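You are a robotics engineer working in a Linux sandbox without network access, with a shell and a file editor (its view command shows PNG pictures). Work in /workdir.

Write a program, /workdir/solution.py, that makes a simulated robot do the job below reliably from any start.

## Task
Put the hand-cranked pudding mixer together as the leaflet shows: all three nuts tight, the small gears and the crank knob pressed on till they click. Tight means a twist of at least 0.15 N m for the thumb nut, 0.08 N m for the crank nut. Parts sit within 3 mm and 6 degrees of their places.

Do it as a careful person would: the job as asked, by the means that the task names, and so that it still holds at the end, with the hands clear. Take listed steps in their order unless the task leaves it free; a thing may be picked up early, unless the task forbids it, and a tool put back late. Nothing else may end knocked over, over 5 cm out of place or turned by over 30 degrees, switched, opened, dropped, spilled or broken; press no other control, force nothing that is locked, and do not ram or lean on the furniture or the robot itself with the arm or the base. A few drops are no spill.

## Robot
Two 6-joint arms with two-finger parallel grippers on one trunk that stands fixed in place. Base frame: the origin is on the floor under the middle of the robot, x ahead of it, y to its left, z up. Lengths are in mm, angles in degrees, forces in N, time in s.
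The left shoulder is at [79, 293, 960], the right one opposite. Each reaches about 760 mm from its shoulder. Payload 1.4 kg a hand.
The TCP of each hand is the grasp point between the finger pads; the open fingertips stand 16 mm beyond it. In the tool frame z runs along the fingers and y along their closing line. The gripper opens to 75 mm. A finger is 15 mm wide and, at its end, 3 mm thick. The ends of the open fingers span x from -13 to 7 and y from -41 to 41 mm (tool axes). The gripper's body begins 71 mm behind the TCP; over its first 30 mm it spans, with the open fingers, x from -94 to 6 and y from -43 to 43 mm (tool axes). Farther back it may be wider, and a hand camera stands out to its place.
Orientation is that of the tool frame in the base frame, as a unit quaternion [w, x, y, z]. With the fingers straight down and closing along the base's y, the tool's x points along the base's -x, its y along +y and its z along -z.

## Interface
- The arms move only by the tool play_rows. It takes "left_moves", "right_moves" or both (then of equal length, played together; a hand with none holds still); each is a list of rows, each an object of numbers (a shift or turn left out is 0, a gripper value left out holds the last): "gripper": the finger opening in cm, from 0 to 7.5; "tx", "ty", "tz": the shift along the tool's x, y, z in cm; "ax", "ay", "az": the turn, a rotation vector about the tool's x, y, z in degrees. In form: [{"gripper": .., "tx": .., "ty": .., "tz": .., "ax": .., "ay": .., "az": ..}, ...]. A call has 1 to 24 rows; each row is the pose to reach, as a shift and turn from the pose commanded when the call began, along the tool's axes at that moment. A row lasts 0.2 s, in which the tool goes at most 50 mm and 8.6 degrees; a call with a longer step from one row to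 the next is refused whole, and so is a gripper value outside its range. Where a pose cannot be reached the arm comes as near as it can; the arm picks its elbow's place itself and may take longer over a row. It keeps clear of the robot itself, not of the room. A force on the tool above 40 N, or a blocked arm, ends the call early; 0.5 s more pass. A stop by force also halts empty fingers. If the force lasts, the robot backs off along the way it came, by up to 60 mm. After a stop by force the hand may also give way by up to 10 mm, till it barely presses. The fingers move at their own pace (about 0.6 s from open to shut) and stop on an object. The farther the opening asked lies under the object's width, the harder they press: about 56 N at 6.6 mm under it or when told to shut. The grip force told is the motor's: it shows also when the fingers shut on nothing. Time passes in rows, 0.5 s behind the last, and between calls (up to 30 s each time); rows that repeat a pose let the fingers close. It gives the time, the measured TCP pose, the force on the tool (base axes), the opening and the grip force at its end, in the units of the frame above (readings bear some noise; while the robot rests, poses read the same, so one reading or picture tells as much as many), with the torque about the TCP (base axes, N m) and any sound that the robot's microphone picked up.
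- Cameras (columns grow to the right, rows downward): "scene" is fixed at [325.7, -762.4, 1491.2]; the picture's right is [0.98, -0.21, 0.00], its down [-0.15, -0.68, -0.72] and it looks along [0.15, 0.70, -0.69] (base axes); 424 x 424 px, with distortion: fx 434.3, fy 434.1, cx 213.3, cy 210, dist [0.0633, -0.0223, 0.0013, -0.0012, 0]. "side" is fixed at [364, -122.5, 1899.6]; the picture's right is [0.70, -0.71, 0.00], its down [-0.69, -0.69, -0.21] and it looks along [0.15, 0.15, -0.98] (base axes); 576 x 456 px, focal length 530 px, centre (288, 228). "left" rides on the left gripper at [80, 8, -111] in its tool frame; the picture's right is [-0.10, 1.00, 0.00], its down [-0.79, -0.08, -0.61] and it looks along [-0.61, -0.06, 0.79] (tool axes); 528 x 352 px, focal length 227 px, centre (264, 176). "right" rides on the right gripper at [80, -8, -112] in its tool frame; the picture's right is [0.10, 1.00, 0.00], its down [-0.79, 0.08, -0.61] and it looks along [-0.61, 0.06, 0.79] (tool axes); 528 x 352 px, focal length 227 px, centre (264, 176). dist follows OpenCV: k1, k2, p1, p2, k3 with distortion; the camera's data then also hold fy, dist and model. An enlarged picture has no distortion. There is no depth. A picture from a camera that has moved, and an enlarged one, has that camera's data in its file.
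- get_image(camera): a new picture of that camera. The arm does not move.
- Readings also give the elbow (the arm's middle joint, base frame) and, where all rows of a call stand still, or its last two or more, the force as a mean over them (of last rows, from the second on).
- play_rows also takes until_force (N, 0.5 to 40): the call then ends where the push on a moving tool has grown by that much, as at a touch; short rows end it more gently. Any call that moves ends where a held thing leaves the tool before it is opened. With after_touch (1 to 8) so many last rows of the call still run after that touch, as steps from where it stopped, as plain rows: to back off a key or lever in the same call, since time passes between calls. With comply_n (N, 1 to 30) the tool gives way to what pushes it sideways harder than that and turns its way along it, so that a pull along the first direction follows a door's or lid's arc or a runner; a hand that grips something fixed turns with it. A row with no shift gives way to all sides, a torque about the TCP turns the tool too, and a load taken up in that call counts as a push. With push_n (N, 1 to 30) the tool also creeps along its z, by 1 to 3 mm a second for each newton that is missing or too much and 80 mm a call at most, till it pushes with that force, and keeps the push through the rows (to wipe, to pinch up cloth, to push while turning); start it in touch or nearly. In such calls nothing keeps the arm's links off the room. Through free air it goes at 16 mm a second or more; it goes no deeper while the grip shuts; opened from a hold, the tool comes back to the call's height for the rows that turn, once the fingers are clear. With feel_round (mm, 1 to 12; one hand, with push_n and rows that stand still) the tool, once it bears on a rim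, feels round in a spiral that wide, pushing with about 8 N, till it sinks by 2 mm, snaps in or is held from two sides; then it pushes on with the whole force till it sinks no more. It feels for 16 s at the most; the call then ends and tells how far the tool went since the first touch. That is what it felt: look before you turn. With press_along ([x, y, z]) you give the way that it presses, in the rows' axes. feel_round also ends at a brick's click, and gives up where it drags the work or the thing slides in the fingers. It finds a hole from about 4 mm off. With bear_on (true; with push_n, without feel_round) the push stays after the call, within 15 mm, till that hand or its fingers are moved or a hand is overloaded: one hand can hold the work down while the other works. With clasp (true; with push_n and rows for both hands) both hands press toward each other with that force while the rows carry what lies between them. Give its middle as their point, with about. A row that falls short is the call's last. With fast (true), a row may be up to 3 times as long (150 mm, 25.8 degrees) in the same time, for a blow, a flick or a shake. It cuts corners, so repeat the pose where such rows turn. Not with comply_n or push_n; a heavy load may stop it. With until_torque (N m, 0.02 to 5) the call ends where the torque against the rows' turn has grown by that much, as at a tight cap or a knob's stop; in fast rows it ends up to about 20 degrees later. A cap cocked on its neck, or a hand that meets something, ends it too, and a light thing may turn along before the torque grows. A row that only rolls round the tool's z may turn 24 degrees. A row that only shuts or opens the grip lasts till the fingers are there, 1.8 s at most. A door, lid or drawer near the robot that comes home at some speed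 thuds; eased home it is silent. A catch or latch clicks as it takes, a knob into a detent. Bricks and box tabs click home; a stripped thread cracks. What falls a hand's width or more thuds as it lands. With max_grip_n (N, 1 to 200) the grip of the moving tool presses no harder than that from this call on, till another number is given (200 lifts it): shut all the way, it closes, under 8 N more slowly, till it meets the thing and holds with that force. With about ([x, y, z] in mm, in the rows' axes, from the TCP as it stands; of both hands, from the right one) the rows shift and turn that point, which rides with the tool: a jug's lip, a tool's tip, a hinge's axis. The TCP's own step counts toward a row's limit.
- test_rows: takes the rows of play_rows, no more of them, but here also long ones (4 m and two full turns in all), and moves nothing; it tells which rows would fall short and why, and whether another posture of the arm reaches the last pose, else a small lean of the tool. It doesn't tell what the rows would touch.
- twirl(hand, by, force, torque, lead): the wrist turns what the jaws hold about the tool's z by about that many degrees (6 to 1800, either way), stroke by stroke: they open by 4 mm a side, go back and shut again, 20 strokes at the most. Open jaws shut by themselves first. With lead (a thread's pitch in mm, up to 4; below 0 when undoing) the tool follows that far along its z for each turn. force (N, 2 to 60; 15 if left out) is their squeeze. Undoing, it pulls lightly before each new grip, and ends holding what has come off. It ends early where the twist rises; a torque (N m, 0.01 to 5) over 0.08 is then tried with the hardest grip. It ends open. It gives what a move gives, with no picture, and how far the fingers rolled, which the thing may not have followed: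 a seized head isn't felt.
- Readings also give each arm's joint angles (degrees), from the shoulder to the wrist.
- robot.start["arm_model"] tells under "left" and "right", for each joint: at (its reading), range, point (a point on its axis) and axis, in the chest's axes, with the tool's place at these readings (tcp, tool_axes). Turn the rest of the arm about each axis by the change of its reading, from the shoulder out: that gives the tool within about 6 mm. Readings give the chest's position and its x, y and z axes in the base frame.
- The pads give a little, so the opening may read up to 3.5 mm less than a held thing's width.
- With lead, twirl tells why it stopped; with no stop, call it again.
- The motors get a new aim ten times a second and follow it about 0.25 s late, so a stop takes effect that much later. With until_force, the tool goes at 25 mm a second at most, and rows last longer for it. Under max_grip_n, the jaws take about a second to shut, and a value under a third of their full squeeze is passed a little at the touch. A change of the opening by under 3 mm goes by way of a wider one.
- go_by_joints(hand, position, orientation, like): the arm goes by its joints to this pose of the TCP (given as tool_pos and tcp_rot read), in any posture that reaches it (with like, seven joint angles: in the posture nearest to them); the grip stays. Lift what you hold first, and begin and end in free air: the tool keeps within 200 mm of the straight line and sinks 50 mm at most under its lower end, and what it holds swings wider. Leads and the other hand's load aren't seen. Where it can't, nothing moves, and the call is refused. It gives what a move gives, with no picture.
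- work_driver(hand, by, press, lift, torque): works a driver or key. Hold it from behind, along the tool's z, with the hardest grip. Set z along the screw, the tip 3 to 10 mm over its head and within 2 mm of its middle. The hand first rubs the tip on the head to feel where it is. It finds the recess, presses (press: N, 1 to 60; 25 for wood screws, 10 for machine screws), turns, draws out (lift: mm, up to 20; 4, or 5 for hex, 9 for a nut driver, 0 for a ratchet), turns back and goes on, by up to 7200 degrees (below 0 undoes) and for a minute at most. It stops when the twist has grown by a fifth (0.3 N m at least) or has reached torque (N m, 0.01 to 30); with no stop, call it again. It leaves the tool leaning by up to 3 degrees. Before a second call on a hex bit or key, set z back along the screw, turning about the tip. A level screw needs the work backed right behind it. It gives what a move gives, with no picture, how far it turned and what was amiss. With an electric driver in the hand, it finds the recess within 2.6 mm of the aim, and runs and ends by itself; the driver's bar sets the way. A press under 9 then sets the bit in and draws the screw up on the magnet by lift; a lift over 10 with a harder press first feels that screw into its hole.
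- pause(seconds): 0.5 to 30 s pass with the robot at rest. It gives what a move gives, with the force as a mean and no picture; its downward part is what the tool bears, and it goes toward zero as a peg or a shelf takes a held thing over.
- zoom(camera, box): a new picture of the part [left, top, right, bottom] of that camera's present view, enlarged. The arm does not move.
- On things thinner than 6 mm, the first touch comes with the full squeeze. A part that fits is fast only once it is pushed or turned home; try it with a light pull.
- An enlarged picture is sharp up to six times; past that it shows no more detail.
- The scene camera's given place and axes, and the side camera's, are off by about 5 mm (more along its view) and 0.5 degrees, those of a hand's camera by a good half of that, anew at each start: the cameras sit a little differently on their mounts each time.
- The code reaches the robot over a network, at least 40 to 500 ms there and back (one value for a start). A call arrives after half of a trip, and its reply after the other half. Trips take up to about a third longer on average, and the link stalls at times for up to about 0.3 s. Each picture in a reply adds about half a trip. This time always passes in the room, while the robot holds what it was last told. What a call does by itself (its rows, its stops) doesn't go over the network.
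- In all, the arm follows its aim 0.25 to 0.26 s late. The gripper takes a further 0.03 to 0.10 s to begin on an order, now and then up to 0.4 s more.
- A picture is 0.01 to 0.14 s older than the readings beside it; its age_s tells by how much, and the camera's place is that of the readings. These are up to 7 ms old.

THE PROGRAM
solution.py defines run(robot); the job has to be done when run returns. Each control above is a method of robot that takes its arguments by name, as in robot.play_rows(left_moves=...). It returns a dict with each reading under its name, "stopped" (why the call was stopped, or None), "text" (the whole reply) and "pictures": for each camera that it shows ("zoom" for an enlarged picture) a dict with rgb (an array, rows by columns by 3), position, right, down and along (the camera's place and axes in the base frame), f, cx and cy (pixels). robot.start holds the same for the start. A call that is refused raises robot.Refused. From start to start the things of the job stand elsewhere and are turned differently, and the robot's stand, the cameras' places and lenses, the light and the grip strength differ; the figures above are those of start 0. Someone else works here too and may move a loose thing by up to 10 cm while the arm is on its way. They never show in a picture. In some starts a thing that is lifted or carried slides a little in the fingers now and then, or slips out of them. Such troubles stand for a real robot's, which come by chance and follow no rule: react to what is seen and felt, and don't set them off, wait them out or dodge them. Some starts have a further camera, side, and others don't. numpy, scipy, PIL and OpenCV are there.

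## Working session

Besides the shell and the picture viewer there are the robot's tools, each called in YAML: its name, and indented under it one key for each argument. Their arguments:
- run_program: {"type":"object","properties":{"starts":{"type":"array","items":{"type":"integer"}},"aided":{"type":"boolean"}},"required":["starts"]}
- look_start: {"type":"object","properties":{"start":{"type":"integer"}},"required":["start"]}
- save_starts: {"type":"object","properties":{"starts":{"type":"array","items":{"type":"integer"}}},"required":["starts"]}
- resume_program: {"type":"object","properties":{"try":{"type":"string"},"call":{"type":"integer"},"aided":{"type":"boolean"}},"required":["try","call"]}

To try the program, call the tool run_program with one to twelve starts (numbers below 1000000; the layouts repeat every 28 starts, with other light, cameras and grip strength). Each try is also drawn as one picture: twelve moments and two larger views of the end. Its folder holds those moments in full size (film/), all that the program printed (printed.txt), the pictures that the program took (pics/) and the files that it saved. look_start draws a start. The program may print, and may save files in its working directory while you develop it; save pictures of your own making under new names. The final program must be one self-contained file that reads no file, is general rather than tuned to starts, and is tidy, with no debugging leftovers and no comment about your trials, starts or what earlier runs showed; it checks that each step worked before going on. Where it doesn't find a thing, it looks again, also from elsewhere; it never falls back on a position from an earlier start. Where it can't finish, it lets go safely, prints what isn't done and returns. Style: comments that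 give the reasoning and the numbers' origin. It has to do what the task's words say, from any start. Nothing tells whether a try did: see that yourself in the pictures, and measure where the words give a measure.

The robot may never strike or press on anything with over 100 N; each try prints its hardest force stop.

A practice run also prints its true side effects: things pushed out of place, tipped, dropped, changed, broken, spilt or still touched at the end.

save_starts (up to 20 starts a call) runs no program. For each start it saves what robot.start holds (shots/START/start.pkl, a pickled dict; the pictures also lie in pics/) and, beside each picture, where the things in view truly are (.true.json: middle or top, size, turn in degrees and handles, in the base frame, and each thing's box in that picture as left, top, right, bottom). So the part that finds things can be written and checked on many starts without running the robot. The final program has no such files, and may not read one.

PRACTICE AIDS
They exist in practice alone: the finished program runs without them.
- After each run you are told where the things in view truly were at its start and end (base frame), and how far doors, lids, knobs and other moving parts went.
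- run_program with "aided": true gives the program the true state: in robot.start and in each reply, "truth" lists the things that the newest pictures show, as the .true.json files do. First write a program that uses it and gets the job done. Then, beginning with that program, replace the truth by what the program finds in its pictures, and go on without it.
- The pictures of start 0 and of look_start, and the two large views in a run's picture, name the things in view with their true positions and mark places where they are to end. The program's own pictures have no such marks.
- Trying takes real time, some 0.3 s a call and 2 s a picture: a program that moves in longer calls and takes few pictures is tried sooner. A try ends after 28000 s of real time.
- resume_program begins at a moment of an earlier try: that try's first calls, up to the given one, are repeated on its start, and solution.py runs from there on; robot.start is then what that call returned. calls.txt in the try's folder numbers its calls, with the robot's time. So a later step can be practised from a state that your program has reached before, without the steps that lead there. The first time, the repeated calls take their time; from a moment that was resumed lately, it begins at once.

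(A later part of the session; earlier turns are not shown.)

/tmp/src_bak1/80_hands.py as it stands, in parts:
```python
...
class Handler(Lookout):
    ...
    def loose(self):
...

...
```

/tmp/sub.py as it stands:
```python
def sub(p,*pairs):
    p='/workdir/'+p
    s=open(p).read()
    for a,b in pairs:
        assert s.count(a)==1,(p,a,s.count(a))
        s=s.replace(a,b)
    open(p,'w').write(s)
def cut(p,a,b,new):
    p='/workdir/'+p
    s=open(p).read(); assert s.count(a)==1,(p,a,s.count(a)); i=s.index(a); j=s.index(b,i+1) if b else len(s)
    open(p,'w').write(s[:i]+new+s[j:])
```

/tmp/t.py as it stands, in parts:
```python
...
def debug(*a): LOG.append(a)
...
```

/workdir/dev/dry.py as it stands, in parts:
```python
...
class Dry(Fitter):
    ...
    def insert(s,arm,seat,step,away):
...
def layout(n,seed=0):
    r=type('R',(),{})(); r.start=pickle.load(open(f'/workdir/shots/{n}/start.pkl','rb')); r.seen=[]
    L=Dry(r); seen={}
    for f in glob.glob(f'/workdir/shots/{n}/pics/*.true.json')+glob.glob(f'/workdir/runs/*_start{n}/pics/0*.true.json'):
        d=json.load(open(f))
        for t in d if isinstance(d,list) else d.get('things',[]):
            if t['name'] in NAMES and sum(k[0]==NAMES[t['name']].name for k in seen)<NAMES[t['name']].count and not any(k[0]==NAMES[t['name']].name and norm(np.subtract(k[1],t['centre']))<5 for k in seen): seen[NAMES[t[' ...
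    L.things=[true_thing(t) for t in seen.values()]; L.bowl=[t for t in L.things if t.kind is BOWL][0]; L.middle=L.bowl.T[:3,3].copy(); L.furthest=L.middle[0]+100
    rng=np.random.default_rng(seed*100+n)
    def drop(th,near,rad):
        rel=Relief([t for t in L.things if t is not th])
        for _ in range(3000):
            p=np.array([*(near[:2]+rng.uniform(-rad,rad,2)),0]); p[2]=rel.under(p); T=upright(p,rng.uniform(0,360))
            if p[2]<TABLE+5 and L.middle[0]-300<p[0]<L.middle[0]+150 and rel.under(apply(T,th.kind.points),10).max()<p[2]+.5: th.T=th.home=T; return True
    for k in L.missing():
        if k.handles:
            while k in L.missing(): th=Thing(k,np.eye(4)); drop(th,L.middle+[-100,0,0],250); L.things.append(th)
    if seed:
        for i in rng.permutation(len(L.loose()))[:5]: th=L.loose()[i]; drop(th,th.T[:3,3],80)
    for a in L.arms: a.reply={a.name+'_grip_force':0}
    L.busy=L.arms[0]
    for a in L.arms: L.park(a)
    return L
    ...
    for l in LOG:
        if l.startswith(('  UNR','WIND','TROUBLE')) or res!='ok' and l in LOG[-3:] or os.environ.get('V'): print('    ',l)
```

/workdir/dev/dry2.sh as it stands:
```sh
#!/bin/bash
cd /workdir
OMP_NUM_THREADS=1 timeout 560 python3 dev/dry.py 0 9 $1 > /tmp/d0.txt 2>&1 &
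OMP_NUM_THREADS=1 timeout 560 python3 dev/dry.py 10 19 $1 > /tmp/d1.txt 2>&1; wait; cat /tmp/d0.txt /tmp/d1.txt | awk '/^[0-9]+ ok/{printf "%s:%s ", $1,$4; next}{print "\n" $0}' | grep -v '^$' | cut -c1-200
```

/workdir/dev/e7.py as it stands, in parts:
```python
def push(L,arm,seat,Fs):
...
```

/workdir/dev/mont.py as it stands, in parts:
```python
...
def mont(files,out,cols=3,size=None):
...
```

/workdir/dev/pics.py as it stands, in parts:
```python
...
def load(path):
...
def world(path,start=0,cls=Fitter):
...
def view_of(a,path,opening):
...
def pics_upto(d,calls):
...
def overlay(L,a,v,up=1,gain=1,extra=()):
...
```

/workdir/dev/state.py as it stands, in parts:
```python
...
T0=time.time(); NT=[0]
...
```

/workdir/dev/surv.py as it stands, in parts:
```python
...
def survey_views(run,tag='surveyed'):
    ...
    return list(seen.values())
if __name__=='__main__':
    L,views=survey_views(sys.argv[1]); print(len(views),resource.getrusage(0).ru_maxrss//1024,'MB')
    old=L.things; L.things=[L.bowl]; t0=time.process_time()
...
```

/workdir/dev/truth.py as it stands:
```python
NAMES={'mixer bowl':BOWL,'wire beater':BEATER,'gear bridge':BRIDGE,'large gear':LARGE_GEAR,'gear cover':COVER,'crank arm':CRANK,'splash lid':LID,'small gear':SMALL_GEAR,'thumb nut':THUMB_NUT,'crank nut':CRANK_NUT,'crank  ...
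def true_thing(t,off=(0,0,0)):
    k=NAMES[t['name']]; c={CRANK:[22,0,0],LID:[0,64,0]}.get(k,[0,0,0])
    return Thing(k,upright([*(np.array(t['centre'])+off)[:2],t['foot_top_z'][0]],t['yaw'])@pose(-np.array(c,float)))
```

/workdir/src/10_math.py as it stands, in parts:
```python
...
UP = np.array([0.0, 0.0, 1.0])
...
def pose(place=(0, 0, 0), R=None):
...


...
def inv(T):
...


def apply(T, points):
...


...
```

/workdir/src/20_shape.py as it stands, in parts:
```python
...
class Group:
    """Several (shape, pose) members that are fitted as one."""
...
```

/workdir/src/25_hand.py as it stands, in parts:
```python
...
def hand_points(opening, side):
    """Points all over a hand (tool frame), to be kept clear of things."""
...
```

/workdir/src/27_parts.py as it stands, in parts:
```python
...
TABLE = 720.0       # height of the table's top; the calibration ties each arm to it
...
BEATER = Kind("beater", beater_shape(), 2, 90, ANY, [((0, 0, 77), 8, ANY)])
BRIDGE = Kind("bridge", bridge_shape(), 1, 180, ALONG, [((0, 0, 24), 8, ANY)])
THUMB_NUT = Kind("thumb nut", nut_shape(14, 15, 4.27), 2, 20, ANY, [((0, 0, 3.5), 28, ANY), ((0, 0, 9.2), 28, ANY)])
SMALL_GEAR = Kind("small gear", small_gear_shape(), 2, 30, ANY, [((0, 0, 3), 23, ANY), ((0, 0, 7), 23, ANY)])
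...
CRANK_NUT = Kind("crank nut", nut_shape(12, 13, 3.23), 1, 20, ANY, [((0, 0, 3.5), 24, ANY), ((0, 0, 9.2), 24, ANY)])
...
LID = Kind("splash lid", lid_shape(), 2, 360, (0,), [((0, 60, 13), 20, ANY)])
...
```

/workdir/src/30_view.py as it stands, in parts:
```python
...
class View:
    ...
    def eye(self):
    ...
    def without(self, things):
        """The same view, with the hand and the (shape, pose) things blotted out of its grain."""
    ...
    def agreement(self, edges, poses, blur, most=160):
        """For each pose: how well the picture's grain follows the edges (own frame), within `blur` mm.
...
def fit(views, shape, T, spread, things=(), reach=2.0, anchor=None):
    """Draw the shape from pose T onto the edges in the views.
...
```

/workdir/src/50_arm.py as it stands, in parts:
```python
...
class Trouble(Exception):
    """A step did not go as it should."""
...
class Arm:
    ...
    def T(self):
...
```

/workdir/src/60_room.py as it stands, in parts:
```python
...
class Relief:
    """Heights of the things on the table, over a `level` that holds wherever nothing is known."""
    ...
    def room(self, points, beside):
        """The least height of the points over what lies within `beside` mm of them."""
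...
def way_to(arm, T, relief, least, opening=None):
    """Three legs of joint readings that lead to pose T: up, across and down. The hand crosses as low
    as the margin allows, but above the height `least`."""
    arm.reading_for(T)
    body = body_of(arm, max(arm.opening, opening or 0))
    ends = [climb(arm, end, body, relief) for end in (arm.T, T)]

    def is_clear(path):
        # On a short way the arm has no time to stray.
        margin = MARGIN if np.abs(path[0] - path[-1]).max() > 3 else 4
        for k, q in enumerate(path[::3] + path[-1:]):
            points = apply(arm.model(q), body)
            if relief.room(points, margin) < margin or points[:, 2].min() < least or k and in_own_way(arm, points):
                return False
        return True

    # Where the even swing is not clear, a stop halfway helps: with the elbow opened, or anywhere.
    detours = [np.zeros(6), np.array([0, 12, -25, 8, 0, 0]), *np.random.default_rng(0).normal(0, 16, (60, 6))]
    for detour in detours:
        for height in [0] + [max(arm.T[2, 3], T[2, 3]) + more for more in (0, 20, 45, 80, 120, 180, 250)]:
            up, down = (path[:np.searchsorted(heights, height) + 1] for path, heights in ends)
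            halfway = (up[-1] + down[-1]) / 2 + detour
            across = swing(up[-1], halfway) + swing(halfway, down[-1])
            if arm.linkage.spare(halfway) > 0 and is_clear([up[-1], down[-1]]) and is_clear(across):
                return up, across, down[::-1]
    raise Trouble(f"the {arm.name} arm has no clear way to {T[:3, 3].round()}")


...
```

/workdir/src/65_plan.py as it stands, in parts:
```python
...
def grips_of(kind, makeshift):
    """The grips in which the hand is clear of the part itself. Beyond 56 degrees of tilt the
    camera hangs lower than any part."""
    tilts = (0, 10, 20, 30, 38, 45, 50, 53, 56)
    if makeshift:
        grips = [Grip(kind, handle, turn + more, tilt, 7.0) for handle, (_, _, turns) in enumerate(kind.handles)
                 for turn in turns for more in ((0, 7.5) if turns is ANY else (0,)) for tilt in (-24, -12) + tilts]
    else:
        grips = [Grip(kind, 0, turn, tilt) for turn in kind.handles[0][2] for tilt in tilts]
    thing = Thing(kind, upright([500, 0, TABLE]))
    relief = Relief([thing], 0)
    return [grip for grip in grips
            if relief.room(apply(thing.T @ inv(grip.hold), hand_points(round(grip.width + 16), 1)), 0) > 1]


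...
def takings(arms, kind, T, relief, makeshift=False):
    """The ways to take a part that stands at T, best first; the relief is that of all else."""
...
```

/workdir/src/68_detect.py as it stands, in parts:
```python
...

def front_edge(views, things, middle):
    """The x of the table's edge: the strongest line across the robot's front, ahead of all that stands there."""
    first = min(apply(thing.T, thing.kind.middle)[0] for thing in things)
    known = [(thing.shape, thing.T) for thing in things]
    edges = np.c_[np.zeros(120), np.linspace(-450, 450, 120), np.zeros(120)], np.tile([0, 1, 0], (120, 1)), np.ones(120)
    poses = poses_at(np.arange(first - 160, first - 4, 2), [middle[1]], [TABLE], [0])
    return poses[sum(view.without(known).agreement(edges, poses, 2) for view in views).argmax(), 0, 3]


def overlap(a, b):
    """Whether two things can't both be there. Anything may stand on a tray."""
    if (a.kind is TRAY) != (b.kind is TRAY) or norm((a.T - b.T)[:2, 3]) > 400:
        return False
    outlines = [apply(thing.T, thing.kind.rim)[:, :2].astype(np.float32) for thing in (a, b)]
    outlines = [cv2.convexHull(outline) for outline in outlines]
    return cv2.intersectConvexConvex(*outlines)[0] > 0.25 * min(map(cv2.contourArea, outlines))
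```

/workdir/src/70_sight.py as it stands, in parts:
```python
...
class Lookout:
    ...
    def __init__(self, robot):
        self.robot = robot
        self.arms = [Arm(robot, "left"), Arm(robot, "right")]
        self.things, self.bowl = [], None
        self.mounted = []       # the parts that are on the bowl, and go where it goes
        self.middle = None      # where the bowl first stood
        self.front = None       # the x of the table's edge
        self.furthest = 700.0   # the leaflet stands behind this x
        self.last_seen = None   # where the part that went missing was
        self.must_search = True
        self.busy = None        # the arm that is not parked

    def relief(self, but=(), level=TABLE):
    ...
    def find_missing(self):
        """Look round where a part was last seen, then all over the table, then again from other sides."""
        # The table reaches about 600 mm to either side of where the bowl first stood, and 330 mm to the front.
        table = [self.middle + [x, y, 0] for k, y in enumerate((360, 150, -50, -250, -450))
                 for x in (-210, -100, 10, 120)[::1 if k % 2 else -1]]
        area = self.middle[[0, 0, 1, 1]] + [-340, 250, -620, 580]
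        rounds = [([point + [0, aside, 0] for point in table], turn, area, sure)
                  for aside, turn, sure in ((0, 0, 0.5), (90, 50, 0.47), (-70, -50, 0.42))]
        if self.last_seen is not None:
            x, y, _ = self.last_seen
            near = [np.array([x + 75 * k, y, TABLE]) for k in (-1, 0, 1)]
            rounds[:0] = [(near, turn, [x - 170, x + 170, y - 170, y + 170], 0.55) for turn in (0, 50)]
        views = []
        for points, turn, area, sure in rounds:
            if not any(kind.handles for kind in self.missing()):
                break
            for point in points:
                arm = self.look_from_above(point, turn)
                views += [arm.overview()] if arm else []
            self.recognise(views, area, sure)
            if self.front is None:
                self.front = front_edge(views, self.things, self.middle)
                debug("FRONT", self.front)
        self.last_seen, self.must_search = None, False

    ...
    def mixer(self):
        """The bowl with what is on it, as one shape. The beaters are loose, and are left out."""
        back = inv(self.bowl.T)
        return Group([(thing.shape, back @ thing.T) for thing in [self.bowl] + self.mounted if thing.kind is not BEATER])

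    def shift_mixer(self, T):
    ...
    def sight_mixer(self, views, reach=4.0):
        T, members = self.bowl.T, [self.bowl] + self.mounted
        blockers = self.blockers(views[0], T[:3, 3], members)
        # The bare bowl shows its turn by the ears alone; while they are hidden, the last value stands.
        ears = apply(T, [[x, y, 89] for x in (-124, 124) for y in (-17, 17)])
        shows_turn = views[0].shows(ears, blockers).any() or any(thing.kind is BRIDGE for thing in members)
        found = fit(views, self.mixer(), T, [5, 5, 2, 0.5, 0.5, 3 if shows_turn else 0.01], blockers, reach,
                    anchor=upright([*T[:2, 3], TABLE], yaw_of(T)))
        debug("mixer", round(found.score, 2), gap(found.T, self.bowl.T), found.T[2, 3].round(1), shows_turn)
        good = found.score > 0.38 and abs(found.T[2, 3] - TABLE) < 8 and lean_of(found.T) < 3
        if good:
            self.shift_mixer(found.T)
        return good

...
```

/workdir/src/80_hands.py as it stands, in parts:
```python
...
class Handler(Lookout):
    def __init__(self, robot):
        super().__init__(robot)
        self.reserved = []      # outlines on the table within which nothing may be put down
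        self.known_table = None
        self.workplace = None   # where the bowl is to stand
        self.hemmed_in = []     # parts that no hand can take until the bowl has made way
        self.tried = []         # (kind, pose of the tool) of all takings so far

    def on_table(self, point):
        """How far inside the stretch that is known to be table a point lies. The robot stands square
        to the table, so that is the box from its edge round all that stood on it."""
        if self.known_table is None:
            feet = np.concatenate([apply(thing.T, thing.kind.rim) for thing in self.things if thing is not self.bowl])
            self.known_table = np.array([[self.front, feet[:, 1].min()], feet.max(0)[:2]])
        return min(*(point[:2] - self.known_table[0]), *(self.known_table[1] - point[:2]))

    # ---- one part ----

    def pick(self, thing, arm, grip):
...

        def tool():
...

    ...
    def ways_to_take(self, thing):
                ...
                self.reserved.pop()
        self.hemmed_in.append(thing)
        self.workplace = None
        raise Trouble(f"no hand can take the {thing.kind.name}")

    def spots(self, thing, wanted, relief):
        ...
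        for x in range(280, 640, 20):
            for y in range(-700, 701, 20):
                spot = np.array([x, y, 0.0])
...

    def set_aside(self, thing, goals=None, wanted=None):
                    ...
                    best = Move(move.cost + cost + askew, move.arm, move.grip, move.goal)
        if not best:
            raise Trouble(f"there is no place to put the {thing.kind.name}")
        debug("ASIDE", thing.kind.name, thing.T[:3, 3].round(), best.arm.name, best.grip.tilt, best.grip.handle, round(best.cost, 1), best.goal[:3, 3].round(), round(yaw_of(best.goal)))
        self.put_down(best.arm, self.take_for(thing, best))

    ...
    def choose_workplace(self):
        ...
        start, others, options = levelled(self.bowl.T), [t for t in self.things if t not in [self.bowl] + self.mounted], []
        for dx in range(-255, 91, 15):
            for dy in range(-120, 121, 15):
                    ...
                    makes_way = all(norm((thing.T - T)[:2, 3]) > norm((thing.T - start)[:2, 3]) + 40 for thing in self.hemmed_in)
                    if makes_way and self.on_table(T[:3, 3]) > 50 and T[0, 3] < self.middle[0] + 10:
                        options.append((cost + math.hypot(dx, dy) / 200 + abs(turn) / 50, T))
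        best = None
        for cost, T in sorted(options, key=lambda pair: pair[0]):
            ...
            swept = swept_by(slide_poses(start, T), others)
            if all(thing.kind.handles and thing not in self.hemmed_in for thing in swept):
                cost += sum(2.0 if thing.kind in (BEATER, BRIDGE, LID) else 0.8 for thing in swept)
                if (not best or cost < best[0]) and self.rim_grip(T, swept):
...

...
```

```bash
cd /workdir; cat > /tmp/e.py <<'EOF'
import sys; sys.path.insert(0,'/tmp')
from sub import *
cut('src/65_plan.py','''    """The grips in which the hand is clear of the part itself.''','''    if makeshift:''','''    """The grips in which the hand is clear of the part itself and of the table. The more it is
    tilted, the farther it reaches, and the lower its camera hangs."""
    tilts = (0, 10, 20, 30, 38, 45, 50, 53, 56, 60, 65, 70)
''')
sub('src/65_plan.py',('''    relief = Relief([thing], 0)
    return [grip for grip in grips
            if relief.room(apply(thing.T @ inv(grip.hold), hand_points(round(grip.width + 16), 1)), 0) > 1]''',
'''    relief = Relief([thing])
    return [grip for grip in grips
            if relief.room(apply(thing.T @ inv(grip.hold), hand_points(round(grip.width + 16), 1)), 0) > 1]'''))
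sub('src/80_hands.py',('''        self.hemmed_in.append(thing)
        self.workplace = None
''','''        if takings(self.arms, thing.kind, thing.T, self.relief([self.bowl, *self.mounted, *self.loose()]), True):
            self.hemmed_in, self.workplace = [thing], None
'''),
('''                    if makes_way and self.on_table(T[:3, 3]) > 50 and T[0, 3] < self.middle[0] + 10:
                        options.append((cost + math.hypot(dx, dy) / 200 + abs(turn) / 50, T))
''','''                    # Its foot has a radius of 76 mm, and a hand's width more keeps it safe from a push.
                    inside = self.on_table(T[:3, 3])
                    cost += max(125 - inside, 0) / 6 + 10 * (not makes_way) + math.hypot(dx, dy) / 200 + abs(turn) / 50
                    if inside > 95 and T[0, 3] < self.middle[0] + 10:
                        options.append((cost, T))
'''))
sub('dev/dry.py',("    rng=np.random.default_rng(seed*100+n)\n","""    rng=np.random.default_rng(seed*100+n)
    L.front={1:301,3:251,6:347,9:245,12:352,13:316,14:303,2:244,5:247,8:249,11:347}.get(n,min(apply(t.T,t.kind.rim)[:,0].min() for t in L.things)-8)
"""),("L.middle[0]-300<p[0]","L.front+20<p[0]"),("if l.startswith(('  UNR','WIND','TROUBLE'))","if l.startswith(('  UNR','WIND','TROUBLE','WORK'))"))
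EOF
python3 /tmp/e.py; dev/dry2.sh 0
```

```text
0:6 
     WORKPLACE 16.7 [646.  94. 720.] [481. 169. 720.] -122 ['small gear', 'small gear', 'crank nut', 'crank knob']
     WIND left 10 220
     WIND left 10 220
1:2 
     WORKPLACE 3.2 [583.  82. 720.] [433.  67. 720.] 75 ['cover']
     WIND left 10 220
2:2 
     WORKPLACE 2.4 [549.  99. 720.] [399.  54. 720.] -90 ['small gear', 'crank knob']
3:3 
     WORKPLACE 3.2 [560.  86. 720.] [410.  56. 720.] -92 ['large gear', 'crank nut', 'crank knob']
4:0 
     WORKPLACE 3.3 [ 455. -184.  720.] [ 410. -169.  720.] -48 []
     TROUBLE no hand can take the crank nut in mount/fetch/set_aside/ways_to_take
     WORKPLACE 3.7 [ 410. -169.  721.] [ 440. -199.  721.] -63 []
5:2 
     WORKPLACE 4.5 [540. 208. 720.] [420. 133. 720.] -120 ['large gear', 'small gear']
6:2 
     WORKPLACE 10.8 [606.   5. 720.] [471.  35. 720.] -91 ['large gear', 'small gear']
     WIND right 10 220
     WIND left 20 140
7 FAIL there is no place to put the bridge in bring_bowl/set_aside asides 2 rows 215 7 s
     WORKPLACE 12.5 [635.  46. 720.] [455. 166. 720.] -109 ['beater', 'bridge', 'small gear', 'thumb nut', 'crank nut']
     TROUBLE there is no place to put the bridge in bring_bowl/set_aside
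     WORKPLACE 10.9 [635.  46. 720.] [455. 166. 720.] -109 ['beater', 'bridge', 'small gear']
     TROUBLE there is no place to put the bridge in bring_bowl/set_aside
     WORKPLACE 10.9 [635.  46. 720.] [455. 166. 720.] -109 ['beater', 'bridge', 'small gear']
     TROUBLE there is no place to put the bridge in bring_bowl/set_aside
8:2 
     WORKPLACE 2.5 [548.  44. 720.] [413.  59. 720.] -90 ['crank nut', 'crank knob']
9:3 
     WORKPLACE 3.9 [548. 144. 720.] [383.  84. 720.] -120 ['large gear', 'crank arm', 'small gear']
10:1 
     WORKPLACE 2.1 [548. 144. 720.] [383.  24. 720.] -105 ['cover']
11:3 
     WORKPLACE 10.8 [602.  29. 720.] [467. 134. 720.] -127 ['large gear', 'crank knob']
     WIND left 10 220
     WIND left 10 220
12 FAIL there is no place to put the bridge in bring_bowl/set_aside asides 2 rows 250 7 s
     WORKPLACE 13.7 [641.  50. 720.] [476. 170. 720.] -89 ['bridge', 'cover', 'small gear', 'crank nut', 'crank knob']
     TROUBLE there is no place to put the bridge in bring_bowl/set_aside
     WORKPLACE 12.1 [641.  50. 720.] [476. 170. 720.] -89 ['bridge', 'crank nut', 'crank knob']
     TROUBLE there is no place to put the bridge in bring_bowl/set_aside
     WORKPLACE 12.1 [641.  50. 720.] [476. 170. 720.] -89 ['bridge', 'crank nut', 'crank knob']
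     TROUBLE there is no place to put the bridge in bring_bowl/set_aside
13:2 
     WORKPLACE 5.7 [580.   7. 720.] [445.  22. 720.] -94 ['large gear', 'crank knob']
     WIND left 10 160
14:6 
     WORKPLACE 8.6 [609. 151. 720.] [429.  76. 720.] -106 ['beater', 'large gear', 'splash lid', 'small gear', 'crank knob']
15:2 
     WORKPLACE 1.6 [553.  47. 720.] [403.  47. 720.] -89 ['cover']
16:3 
     WORKPLACE 4.1 [584.  59. 720.] [419. -46. 720.] -86 ['large gear', 'small gear', 'thumb nut']
     WIND right 10 220
17:2 
     WORKPLACE 2.4 [548.  44. 720.] [398.  59. 720.] -90 ['large gear', 'crank nut']
18:3 
     WORKPLACE 5.4 [598. 194. 720.] [433. 164. 720.] -120 ['cover', 'crank nut']
19:2 
     WORKPLACE 5.0 [595. 201. 720.] [430. 141. 720.] -120 ['large gear', 'small gear']
```

```bash
cd /workdir; grep -n "^WIND" runs/036_start9/debug.txt | head; awk '/^WIND/{n++} n>=1' runs/036_start9/debug.txt | grep -E "^(WIND|mixer|  height|TROUBLE|== STATE)" | head -70 | sed 's/  */ /g' | cut -c1-130
```

```text
175:WIND right 0 220
249:WIND left 0 220
270:WIND left 0 220
276:WIND left 0 220
317:WIND left 0 220
WIND right 0 220
mixer 0.73 [ 0.67 -1.85 -0.51 0.35 -0.13 0.41] 720.3 True
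mixer 0.7 [-0.65 0.77 0.55 -0.03 -0.07 0.24] 720.8 True
 height 7.5 [ 0.3 -0.1 6.5] y-121 t0
mixer 0.68 [ 0.22 -0.45 0.12 -0.02 0.03 -0.1 ] 721.0 True
 height 6.7 [0. 0.8 5.5] y22 t0
mixer 0.68 [ 0.21 -0.27 -0.38 0.01 -0.01 -0.12] 720.6 True
 height 6.0 [-0.3 1.8 5.5] y166 t0
mixer 0.67 [ 0. -0.14 0.15 0.01 0.01 -0.06] 720.7 True
 height 5.1 [-0.3 1.7 4.5] y-53 t0
mixer 0.69 [-0.16 0.18 -0.04 0. 0.01 -0.03] 720.7 True
 height 4.5 [-0.3 1.6 3.5] y86 t0
mixer 0.67 [-0.09 -0.1 0.03 0. -0.01 0.01] 720.7 True
 height 3.6 [-0.3 1.6 2.5] y-130 t0
mixer 0.69 [ 0.07 -0.28 -0.08 -0.07 0.01 -0.07] 720.6 True
 height 2.8 [-0.3 1.5 2.5] y12 t0
mixer 0.7 [ 0.53 -0.7 0.33 0.01 0.04 -0.17] 721.0 True
 height 1.8 [-0.3 1.2 1.5] y152 t0
mixer 0.7 [ 0.19 -0.37 0.14 -0.04 -0.02 0.1 ] 721.1 True
 height 0.8 [0. 0.4 0.5] y-66 t0
mixer 0.71 [-0.25 -0.19 -0.15 -0.06 -0.02 0.01] 720.9 True
 height 0.1 [ 0. 0.4 -0.5] y90 t0
mixer 0.69 [ 0.63 -1.49 0.26 0.04 0.03 -0.5 ] 721.2 True
 height 0.2 [ 0.6 0.2 -0.5] y84 t0
mixer 0.7 [ 0.19 -0.01 -0.4 0.01 0.04 -0.63] 720.8 True
 height 0.4 [-0.1 1.4 -0.5] y84 t0
== STATE thumbnut1t call 408 t 1785
mixer 0.71 [-0.6 2.55 -0.8 -0.12 -0.4 -0.05] 720.0 True
mixer 0.7 [-0.25 -0.39 -0.29 0.1 0.01 -0.1 ] 719.7 True
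mixer 0.69 [-0.26 -0.26 -0.47 -0.02 0.1 -0.03] 719.2 True
mixer 0.69 [-0.5 -0.02 -0.54 -0. 0.11 0.19] 718.7 True
mixer 0.69 [ 0.44 0.22 1.68 -0.1 -0.18 0.1 ] 720.4 True
== STATE thumbnut1 call 441 t 1836
WIND left 0 220
mixer 0.65 [ 0.37 1.42 -0.1 0.16 0.65 -0.25] 720.3 True
mixer 0.57 [-0.19 0.84 -1.4 -0.08 0.41 0.13] 718.9 True
 height 9.1 [ 0.7 -0.1 6.5] y-121 t0
mixer 0.54 [-1.69 0.96 -1.62 0.52 0.87 -0.39] 717.2 True
 height 9.9 [ 0.1 -0.6 5.5] y23 t0
mixer 0.54 [-1.65 1.9 -2.46 0.56 0.76 -0.53] 714.8 True
 height 10.8 [ 0.1 -0.1 5.5] y165 t0
mixer 0.52 [-1.02 0.99 -1.22 0.39 0.57 -0.48] 713.6 True
TROUBLE the bowl is not where it was
== STATE trouble1 call 477 t 1950
mixer 0.52 [ 4.15 -7.05 3.33 -2.19 -2.93 -0.07] 718.1 True
WIND left 0 220
mixer 0.55 [-5.85 7.67 -5.28 2.55 3.69 -0.39] 712.8 True
TROUBLE the bowl is not where it was
== STATE trouble2 call 485 t 1961
mixer 0.55 [-0.28 2.29 2.11 0.83 0.15 0.34] 720.2 True
WIND left 0 220
mixer 0.47 [-0.07 0.8 0.17 0.43 0.38 -0.01] 720.4 True
mixer 0.62 [-0.21 0.7 -0.06 -0.45 0.27 -0.32] 720.3 True
 height 4.9 [0.1 0.6 3.5] y89 t0
mixer 0.57 [-0.09 0.44 -0.95 -0. 0.49 0.07] 719.4 True
 height 5.3 [-0.9 0.1 2.5] y-128 t0
mixer 0.55 [-1.66 0.94 -1.39 0.25 0.47 -0.32] 718.0 True
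 height 6.0 [-0.9 0.7 2.5] y13 t0
mixer 0.53 [-1.32 0.71 -2.07 -0.07 -0.6 -1.63] 715.9 True
 height 6.8 [0.1 1.8 1.5] y152 t0
mixer 0.5 [-0.93 1.05 -0.67 0.94 1.92 1.36] 715.2 True
 height 6.7 [0.4 0.6 0.5] y-63 t0
mixer 0.48 [-0.77 0.47 -0.67 0.07 0.31 -0.39] 714.6 True
 height 6.8 [ 0.4 0.9 -0.5] y92 t0
mixer 0.48 [ 0.14 0.75 -1.43 -0.74 -1.48 -1.92] 713.1 True
 height 8.2 [ 0.4 0.9 -0.5] y88 t0
mixer 0.45 [-0.22 -1.43 -1.06 0.07 0.27 -1.3 ] 712.1 True
 height 9.4 [ 0.2 0.6 -0.5] y90 t0
mixer 0.42 [ 0.19 -5.26 3.69 -1.78 2.02 2.37] 715.8 True
TROUBLE the bowl is not where it was
```

```bash
cd /workdir; cat > /tmp/t5.py <<'EOF'
exec(open('/workdir/dev/pics.py').read())
d='/workdir/runs/036_start9'; L=world(d+'/state_thumbnut1.pkl'); a=L.arms[0]
n0=len(pics_upto(d,441)); fs=pics_upto(d,477)[n0:]; print([f.split('/')[-1] for f in fs])
st=pickle.load(open(d+'/state_trouble1.pkl','rb')); op=st['arms'][0]['opening']; print(op)
ims=[]
for f in [f for f in fs if 'zoom' not in f][-5:]:
    v=view_of(a,f,op); T0=L.bowl.T; L.sight_mixer([v]); ims.append(overlay(L,a,v,2))
mont([ims[0],ims[-1]],'/tmp/a.png',2,0.85)
EOF
OMP_NUM_THREADS=1 timeout 560 python3 /tmp/t5.py
```

```text
['493_left', '494_zoom', '503_left', '504_zoom', '511_left', '512_zoom', '520_left', '521_zoom', '528_left']
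37.6
mixer 0.65 [ 0.37  1.42 -0.1   0.16  0.65 -0.25] 720.3 True
mixer 0.58 [-0.09  0.76 -1.21 -0.1   0.34  0.14] 719.0 True
mixer 0.55 [-0.26  0.04 -0.21  0.02  0.18 -0.28] 718.8 True
mixer 0.53 [-1.47  2.15 -2.16  0.84  0.8  -0.24] 716.7 True
mixer 0.51 [-0.21  0.19 -0.11 -0.13  0.18 -0.37] 716.6 True
```

View /tmp/a.png

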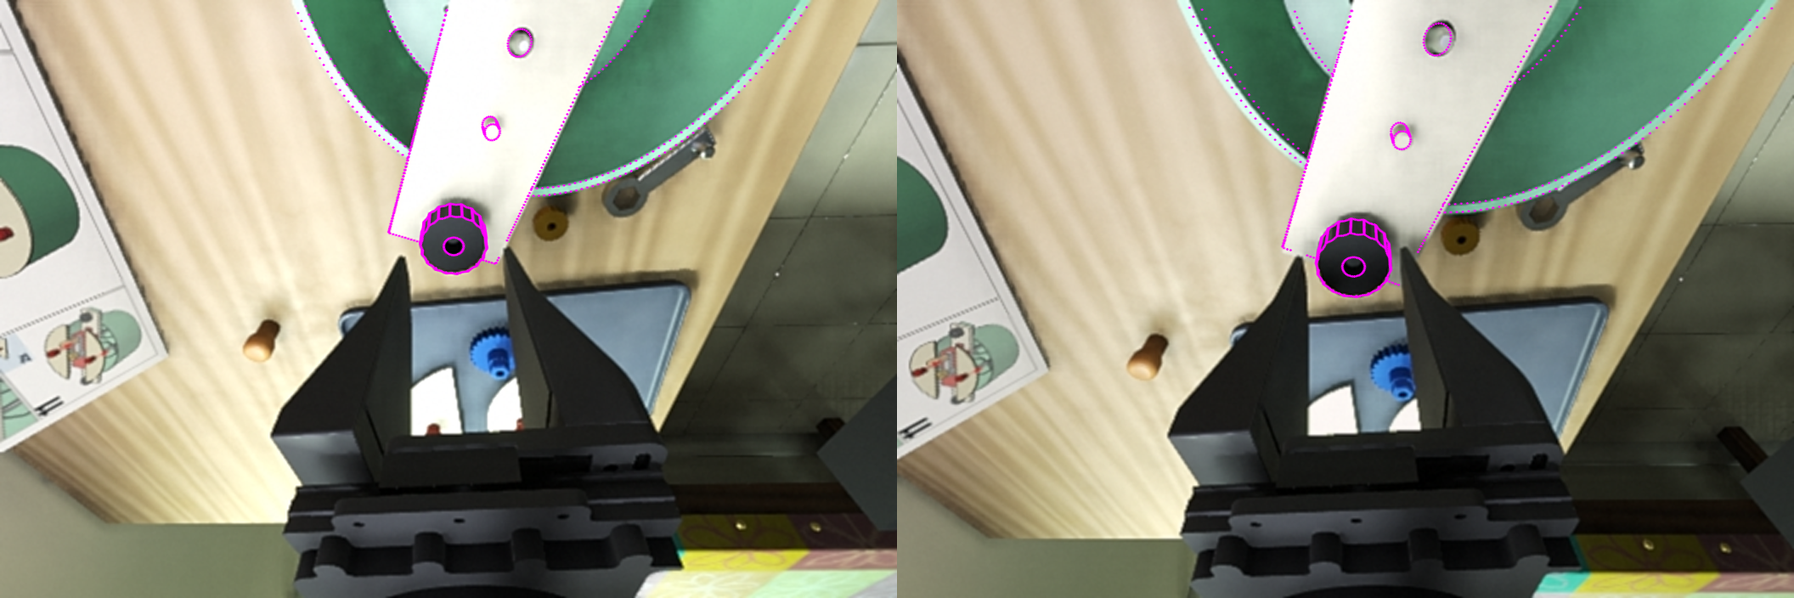

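```bash
cd /workdir; cat > dev/stats.py <<'EOF'
import sys,re,glob,collections
D=collections.defaultdict(list)
for pat in sys.argv[1:]:
  for f in sorted(glob.glob(f'/workdir/runs/{pat}*/debug.txt')):
    cur=None
    for l in open(f):
        m=re.match(r'FETCH (.*) \[.*\] (left|right) (-?\d+)',l)
        if m: cur=[m[1],int(m[3]),0]
        elif cur and l.startswith('STUCK'): cur[2]+=1
        elif cur and l.startswith('ON'): D[cur[0]].append((cur[1],str(cur[2]))); cur=None
        elif cur and l.startswith('TROUBLE'):
            if cur[2]: D[cur[0]].append((cur[1],f'{cur[2]}F'))
            cur=None
for k,v in D.items():
    print(k,' | '.join(f"{t}: "+','.join(s for tt,s in v if tt==t) for t in sorted({t for t,_ in v})))
EOF
python3 dev/stats.py 035 036; python3 dev/mont.py 3 1.2 shots/4/pics/000_scene.png shots/5/pics/000_scene.png shots/7/pics/000_scene.png; grep -h "^cal\|WORKPLACE" runs/035_start4/debug.txt | tail -2; python3 -c "
import json;d=json.load(open('/workdir/shots/4/pics/000_scene.true.json'))
for t in (d if isinstance(d,list) else d['things']): print(t['name'],t['centre'],t['yaw'])"
```

```text
beater 0: 0,1,0,0,0,0 | 20: 0 | 30: 0,0,0,0
bridge 0: 0,0,0,0
thumb nut 0: 1,0,1,0,0 | 30: 0 | 38: 0 | 45: 0
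small gear 0: 0,1,0,1,1 | 10: 0
large gear 0: 1 | 10: 0 | 45: 2
cover 10: 0 | 20: 1,0
crank arm 0: 3 | 10: 1 | 20: 5F,9F | 38: 4
crank nut 0: 0,0,0
crank knob 0: 0,1
splash lid 0: 0,0 | 10: 0 | 30: 1F
cal left [-64.  32.  95.  16. 117. -30.] 0.72 [ 451.6 -187.5  719.6]
WORKPLACE 3.3 [ 452. -187.  720.] [ 407. -172.  720.] -48 []
mixer bowl [455.0, -184.0, 776.0] -3.0
wire beater [292.0, -534.0, 772.0] 165.0
wire beater [433.0, -377.0, 772.0] 99.0
gear bridge [377.0, 83.0, 751.0] 88.0
large gear [619.0, -334.0, 737.0] -31.0
gear cover [463.0, -533.0, 735.0] -90.0
crank arm [372.0, -493.0, 735.0] -142.0
splash lid [455.0, 112.0, 738.0] -91.0
splash lid [553.0, 110.0, 738.0] -91.0
small gear [666.0, -502.0, 728.0] 9.0
small gear [432.0, -750.0, 728.0] -37.0
thumb nut [282.0, -470.0, 727.0] 14.0
thumb nut [396.0, -664.0, 731.0] -126.0
crank nut [278.0, -112.0, 726.0] 133.0
crank knob [654.0, -35.0, 738.0] -11.0
grey lid tray [462.0, 79.0, 726.0] -91.0
```

View /tmp/a.png

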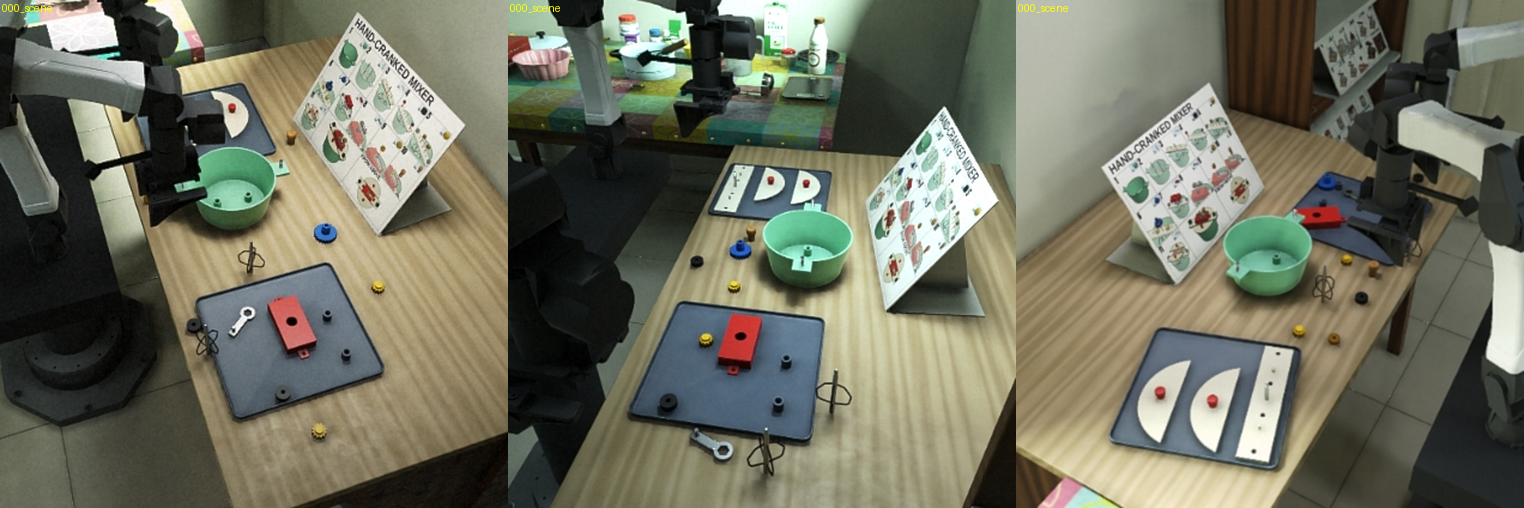

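```bash
cd /workdir; for d in runs/03[1-6]_*; do n=$(grep -c "^shut" $d/debug.txt 2>/dev/null); [ "${n:-0}" -gt 0 ] && echo "$d picks $n: $(grep -E 'thud|slipped|left the|leaves' $d/debug.txt | cut -c1-110 | tr '\n' ';' | cut -c1-300) slides: $(grep '^held' $d/debug.txt | tr -d '[]' | awk '{if(($3*$3+$4*$4+$5*$5>16)||($6*$6+$7*$7+$8*$8>36))n++}END{print n+0}')"; done
```

```text
runs/031_start2 picks 1:  slides: 0
runs/032_start2 picks 3:  slides: 0
runs/034_start11 picks 26:  slides: 0
runs/034_start2 picks 15:    >> 953 play_rows stopped in row 8 (left hand): the held thing left the tool; the commanded pose is now the ;TROUBLE the left arm was stopped on its way: stopped in row 8 (left hand): the held thing left the tool; the c; slides: 0
runs/034_start5 picks 12:  slides: 0
runs/034_start8 picks 30:  slides: 6
runs/035_start1 picks 7:  slides: 1
runs/035_start10 picks 9:  slides: 0
runs/035_start4 picks 6:    >> 79 play_rows stopped in row 9 (right hand): the held thing left the tool; the commanded pose is now the ;TROUBLE the right arm was stopped on its way: stopped in row 9 (right hand): the held thing left the tool; the;TROUBLE the crank arm has slipped in the fingers;TROUBLE the crank arm has sli slides: 6
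runs/035_start7 picks 9:  slides: 0
runs/036_start1 picks 17:    >> 127 play_rows stopped in row 8 (left hand): the held thing left the tool; the commanded pose is now the ;TROUBLE the left arm was stopped on its way: stopped in row 8 (left hand): the held thing left the tool; the c; slides: 0
runs/036_start12 picks 19:  slides: 0
runs/036_start13 picks 3:    >> 175 play_rows heard: thud, thud; slides: 0
runs/036_start14 picks 3:  slides: 0
runs/036_start3 picks 17:  slides: 5
runs/036_start6 picks 3:  slides: 0
runs/036_start9 picks 7:  slides: 0
```

```bash
cd /workdir; for r in 034_start2 035_start4 036_start1; do echo "== $r"; grep -B7 -A12 "the held thing left the tool; the commanded" runs/$r/debug.txt | grep -E "^(FETCH|ASIDE|   truth|  seen|   >>|shut)" | grep -v SPARE | head -8 | cut -c1-250; done; grep -i -A12 "side effects\|dropped" runs/034_start2/printed.txt | head -20
```

```text
== 034_start2
FETCH crank nut [296. 231. 720.] left 0 0.3
shut [-0.32 -0.5  -1.53  0.07  0.16  0.38] 22.6 57.2
   >> 953 play_rows stopped in row 8 (left hand): the held thing left the tool; the commanded pose is now the measured one
   truth: mixer bowl [438.0, 43.0, 776.0] y-97.0 t0; crank nut [287.0, 179.0, 726.0] y163.0 t180
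  seen crank nut 0.64 [279. 185. 720.] -7 
FETCH crank nut [279. 185. 720.] left 0 0.5
shut [-0.48 -1.55 -0.39  0.03  0.01  0.03] 22.4 56.8
== 035_start4
FETCH bridge [374.  80. 724.] right 0 0.4
shut [-0.27  1.2   0.01  0.03  0.07  0.05] 6.9 58.1
   >> 79 play_rows stopped in row 9 (right hand): the held thing left the tool; the commanded pose is now the measured one
   truth: mixer bowl [412.0, -170.0, 776.0] y-47.0 t0; gear bridge [377.0, 75.0, 751.0] y83.0 t0
  seen bridge 0.77 [373.  73. 724.] 82 
FETCH bridge [373.  73. 724.] right 0 0.5
shut [ 0.19 -1.48 -1.98 -0.02 -0.01  0.12] 6.9 58.2
== 036_start1
ASIDE cover [417. 121. 720.] left 38 0 10.5 [ 440. -180.  724.] 135
shut [-0.81 -0.54 -0.95 -0.09  0.27  0.09] 58.5 49.5
   >> 127 play_rows stopped in row 8 (left hand): the held thing left the tool; the commanded pose is now the measured one
   truth: mixer bowl [583.0, 82.0, 776.0] y90.0 t0; gear cover [439.0, 118.0, 731.0] y-61.0 t0
  seen cover 0.83 [440. 120. 720.] 119 
ASIDE cover [440. 120. 720.] left 38 0 12.8 [ 440. -180.  724.] 134
```

```bash
cd /workdir; cat > /tmp/e.py <<'EOF'
import sys; sys.path.insert(0,'/tmp')
from sub import *
# --- table edges
cut('src/68_detect.py','def front_edge(','def overlap','''def table_bounds(views, things):
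    """The box (low corner, high corner) that is known to be table. The robot stands square to it.

    Its edges at the front and the sides are the first strong lines beyond all that stands on it."""
    middles = np.array([apply(thing.T, thing.kind.middle) for thing in things])
    bounds = np.array([middles.min(0), middles.max(0)])[:, :2]
    known, steps = [(thing.shape, thing.T) for thing in things], np.arange(4, 400, 2.0)
    for side, axis in ((0, 0), (0, 1), (1, 1)):
        out, along = np.eye(3)[axis] * (2 * side - 1), np.eye(3)[1 - axis]
        points = np.linspace(*bounds[:, 1 - axis], 120)[:, None] * along + bounds[side, axis] * abs(out) + TABLE * UP
        poses = np.array([pose(step * out) for step in steps])
        scores = sum(view.without(known).agreement((points, np.tile(along, (120, 1)), np.ones(120)), poses, 2) for view in views)
        debug("EDGE", side, axis, round(scores.max(), 2), bounds[side, axis] + out[axis] * steps[np.argmax(scores > 0.8 * scores.max())], np.sort(scores[np.abs(steps - steps[scores.argmax()]) > 15])[-1].round(2))
        if scores.max() > 0.5:
            bounds[side, axis] += out[axis] * steps[np.argmax(scores > 0.8 * scores.max())]
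    return bounds


''')
sub('src/70_sight.py',
('''            if self.front is None:
                self.front = front_edge(views, self.things, self.middle)
                debug("FRONT", self.front)
''','''            if self.table is None:
                self.table = table_bounds(views, self.things)
'''),
("        self.front = None       # the x of the table's edge\n","        self.table = None       # the corners of the stretch that is known to be table\n"))
cut('src/70_sight.py',"        # The table reaches about 600","        rounds = [(","""        # The table is 1.2 m wide, with the bowl near its middle; no hand reaches beyond x = 800.
        table = [np.array([x, self.middle[1] + y, TABLE]) for k, y in enumerate((400, 190, -20, -230, -440))
                 for x in (370, 480, 590, 700)[::1 if k % 2 else -1]]
        area = [230, 800, self.middle[1] - 660, self.middle[1] + 640]
""")
cut('src/80_hands.py','''        """How far inside the stretch''','''    # ---- one part''','''        """How far inside the stretch that is known to be table a point lies."""
        return min(*(point[:2] - self.table[0]), *(self.table[1] - point[:2]))

''')
sub('src/80_hands.py',("        self.known_table = None\n",""),
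("        self.tried = []  ","        self.staying = []       # parts for which there is no other place\n        self.tried = []  "),
('''        if not best:
            raise Trouble(f"there is no place to put''','''        if not best:
            self.staying.append(thing)
            raise Trouble(f"there is no place to put'''),
("thing not in self.hemmed_in for thing in swept","thing not in self.hemmed_in + self.staying for thing in swept"),
("cost += sum(2.0 if thing.kind in (BEATER, BRIDGE, LID) else 0.8 for thing in swept)","cost += sum({BRIDGE: 5.0, LID: 3.0, BEATER: 2.0}.get(thing.kind, 0.8) for thing in swept)"),
('''                    # Its foot has a radius of 76 mm, and a hand's width more keeps it safe from a push.
                    inside = self.on_table(T[:3, 3])
                    cost += max(125 - inside, 0) / 6 + 10 * (not makes_way) + math.hypot(dx, dy) / 200 + abs(turn) / 50
                    if inside > 95 and T[0, 3] < self.middle[0] + 10:
''','''                    cost += 10 * (not makes_way) + math.hypot(dx, dy) / 200 + abs(turn) / 50
                    # Its foot has a radius of 76 mm, and it creeps by some 25 mm while the nuts are turned.
                    if T[0, 3] > self.table[0, 0] + 105 and T[0, 3] < self.middle[0] + 10:
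'''),
("for dx in range(-255, 91, 15):","for dx in range(-260, 91, 10):"),
("for y in range(-700, 701, 20):","for y in range(-800, 801, 20):"))
# --- mixer
sub('src/70_sight.py',
('''        """The bowl with what is on it, as one shape. The beaters are loose, and are left out."""
        back = inv(self.bowl.T)
        return Group([(thing.shape, back @ thing.T) for thing in [self.bowl] + self.mounted if thing.kind is not BEATER])
''','''        """The bowl with what is firm on it, as one shape."""
        return Group([(thing.shape, inv(self.bowl.T) @ thing.T) for thing in self.firm()])

    def firm(self):
        """The beaters wobble, the small gears turn, and so does a nut until it is tight."""
        return [self.bowl] + [thing for thing in self.mounted
                              if thing.tight or thing.kind not in (BEATER, SMALL_GEAR, THUMB_NUT, CRANK_NUT)]
'''),
("T, members = self.bowl.T, [self.bowl] + self.mounted","T, members = self.bowl.T, self.firm()"),
('''        found = fit(views, self.mixer(), T, [5, 5, 2, 0.5, 0.5, 3 if shows_turn else 0.01], blockers, reach,''',
'''        # It stands level on the table, give or take the arm's own 2 mm and 0.6 degrees. Those are
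        # taken five times finer, since neighbouring edge samples err alike and so count too much.
        found = fit(views, self.mixer(), T, [4, 4, 0.4, 0.12, 0.12, 2 if shows_turn else 0.01], blockers, reach,'''))
# --- ways
sub('src/60_room.py',('''        for height in [0] + [max(arm.T[2, 3], T[2, 3]) + more for more in (0, 20, 45, 80, 120, 180, 250)]:
''','''        for height in [0, *np.arange(low + 25, high, 30)] + [high + more for more in (0, 20, 45, 80, 120, 180, 250)]:
'''),('''    for detour in detours:
''','''    low, high = sorted([arm.T[2, 3], T[2, 3]])
    for detour in detours:
'''))
sub('dev/dry.py',("    L.front={","    front={"),("-8)\n","-8); mid={4:-230}.get(n,L.middle[1]); L.table=np.array([[front,mid-580],[max(apply(t.T,t.kind.middle)[0] for t in L.things),mid+580]])\n"),("L.front+20","front+20"))
EOF
python3 /tmp/e.py; cat > /tmp/t6.py <<'EOF'
exec(open('/workdir/dev/surv.py').read().split("if __name__=='__main__':\n    L,views")[0].replace("__name__=='__main__'","False"))
LOG=[]
def debug(*a): LOG.append(' '.join(str(round(float(x),2)) for x in a[3:]))
for r in sys.argv[1:]:
    L,views=survey_views(r); LOG.clear(); b=table_bounds(views[:20],L.things); print(r,L.middle[:2].round(),b.ravel().round(),round(b[1,1]-b[0,1]),LOG)
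EOF
OMP_NUM_THREADS=1 timeout 560 python3 /tmp/t6.py 036_start{13,12,6,1,9,3} 034_start{2,5,8,11}
```

```text
036_start13 [598.  12.] [ 317. -601.  646.  471.] 1072 ['1.92 316.59 0.22', '1.21 -600.91 0.21', '1.6 470.8 1.46']
036_start12 [644.  41.] [ 353. -563.  664.  635.] 1198 ['1.78 353.34 0.24', '1.38 -562.71 0.49', '1.74 635.01 0.75']
036_start6 [603.   5.] [ 346. -604.  768.  593.] 1197 ['2.53 346.41 0.6', '1.28 -604.08 0.29', '1.66 593.22 0.63']
036_start1 [585.  85.] [ 300. -502.  698.  697.] 1198 ['2.02 300.17 0.3', '1.39 -501.59 0.73', '1.33 696.89 0.49']
036_start9 [543. 145.] [ 245. -453.  652.  744.] 1198 ['1.61 245.3 0.51', '1.29 -453.3 0.32', '1.33 744.44 0.58']
036_start3 [561.  90.] [ 250. -337.  547.  696.] 1033 ['1.49 249.82 0.31', '1.93 -336.81 0.91', '1.06 696.12 0.67']
034_start2 [543. 105.] [ 244. -499.  672.  699.] 1199 ['1.41 243.93 0.22', '1.12 -499.44 0.31', '1.42 699.07 0.6']
034_start5 [539. 208.] [ 247. -404.  625.  791.] 1195 ['1.7 247.16 0.89', '1.35 -403.88 0.26', '1.39 791.19 0.61']
034_start8 [550.  44.] [ 251. -554.  697.  644.] 1197 ['1.51 251.33 0.22', '0.91 -553.9 0.42', '1.4 643.55 0.28']
034_start11 [600.  31.] [ 347. -552.  722.  647.] 1199 ['2.77 346.54 0.74', '1.31 -552.26 0.66', '1.37 647.2 0.51']
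```

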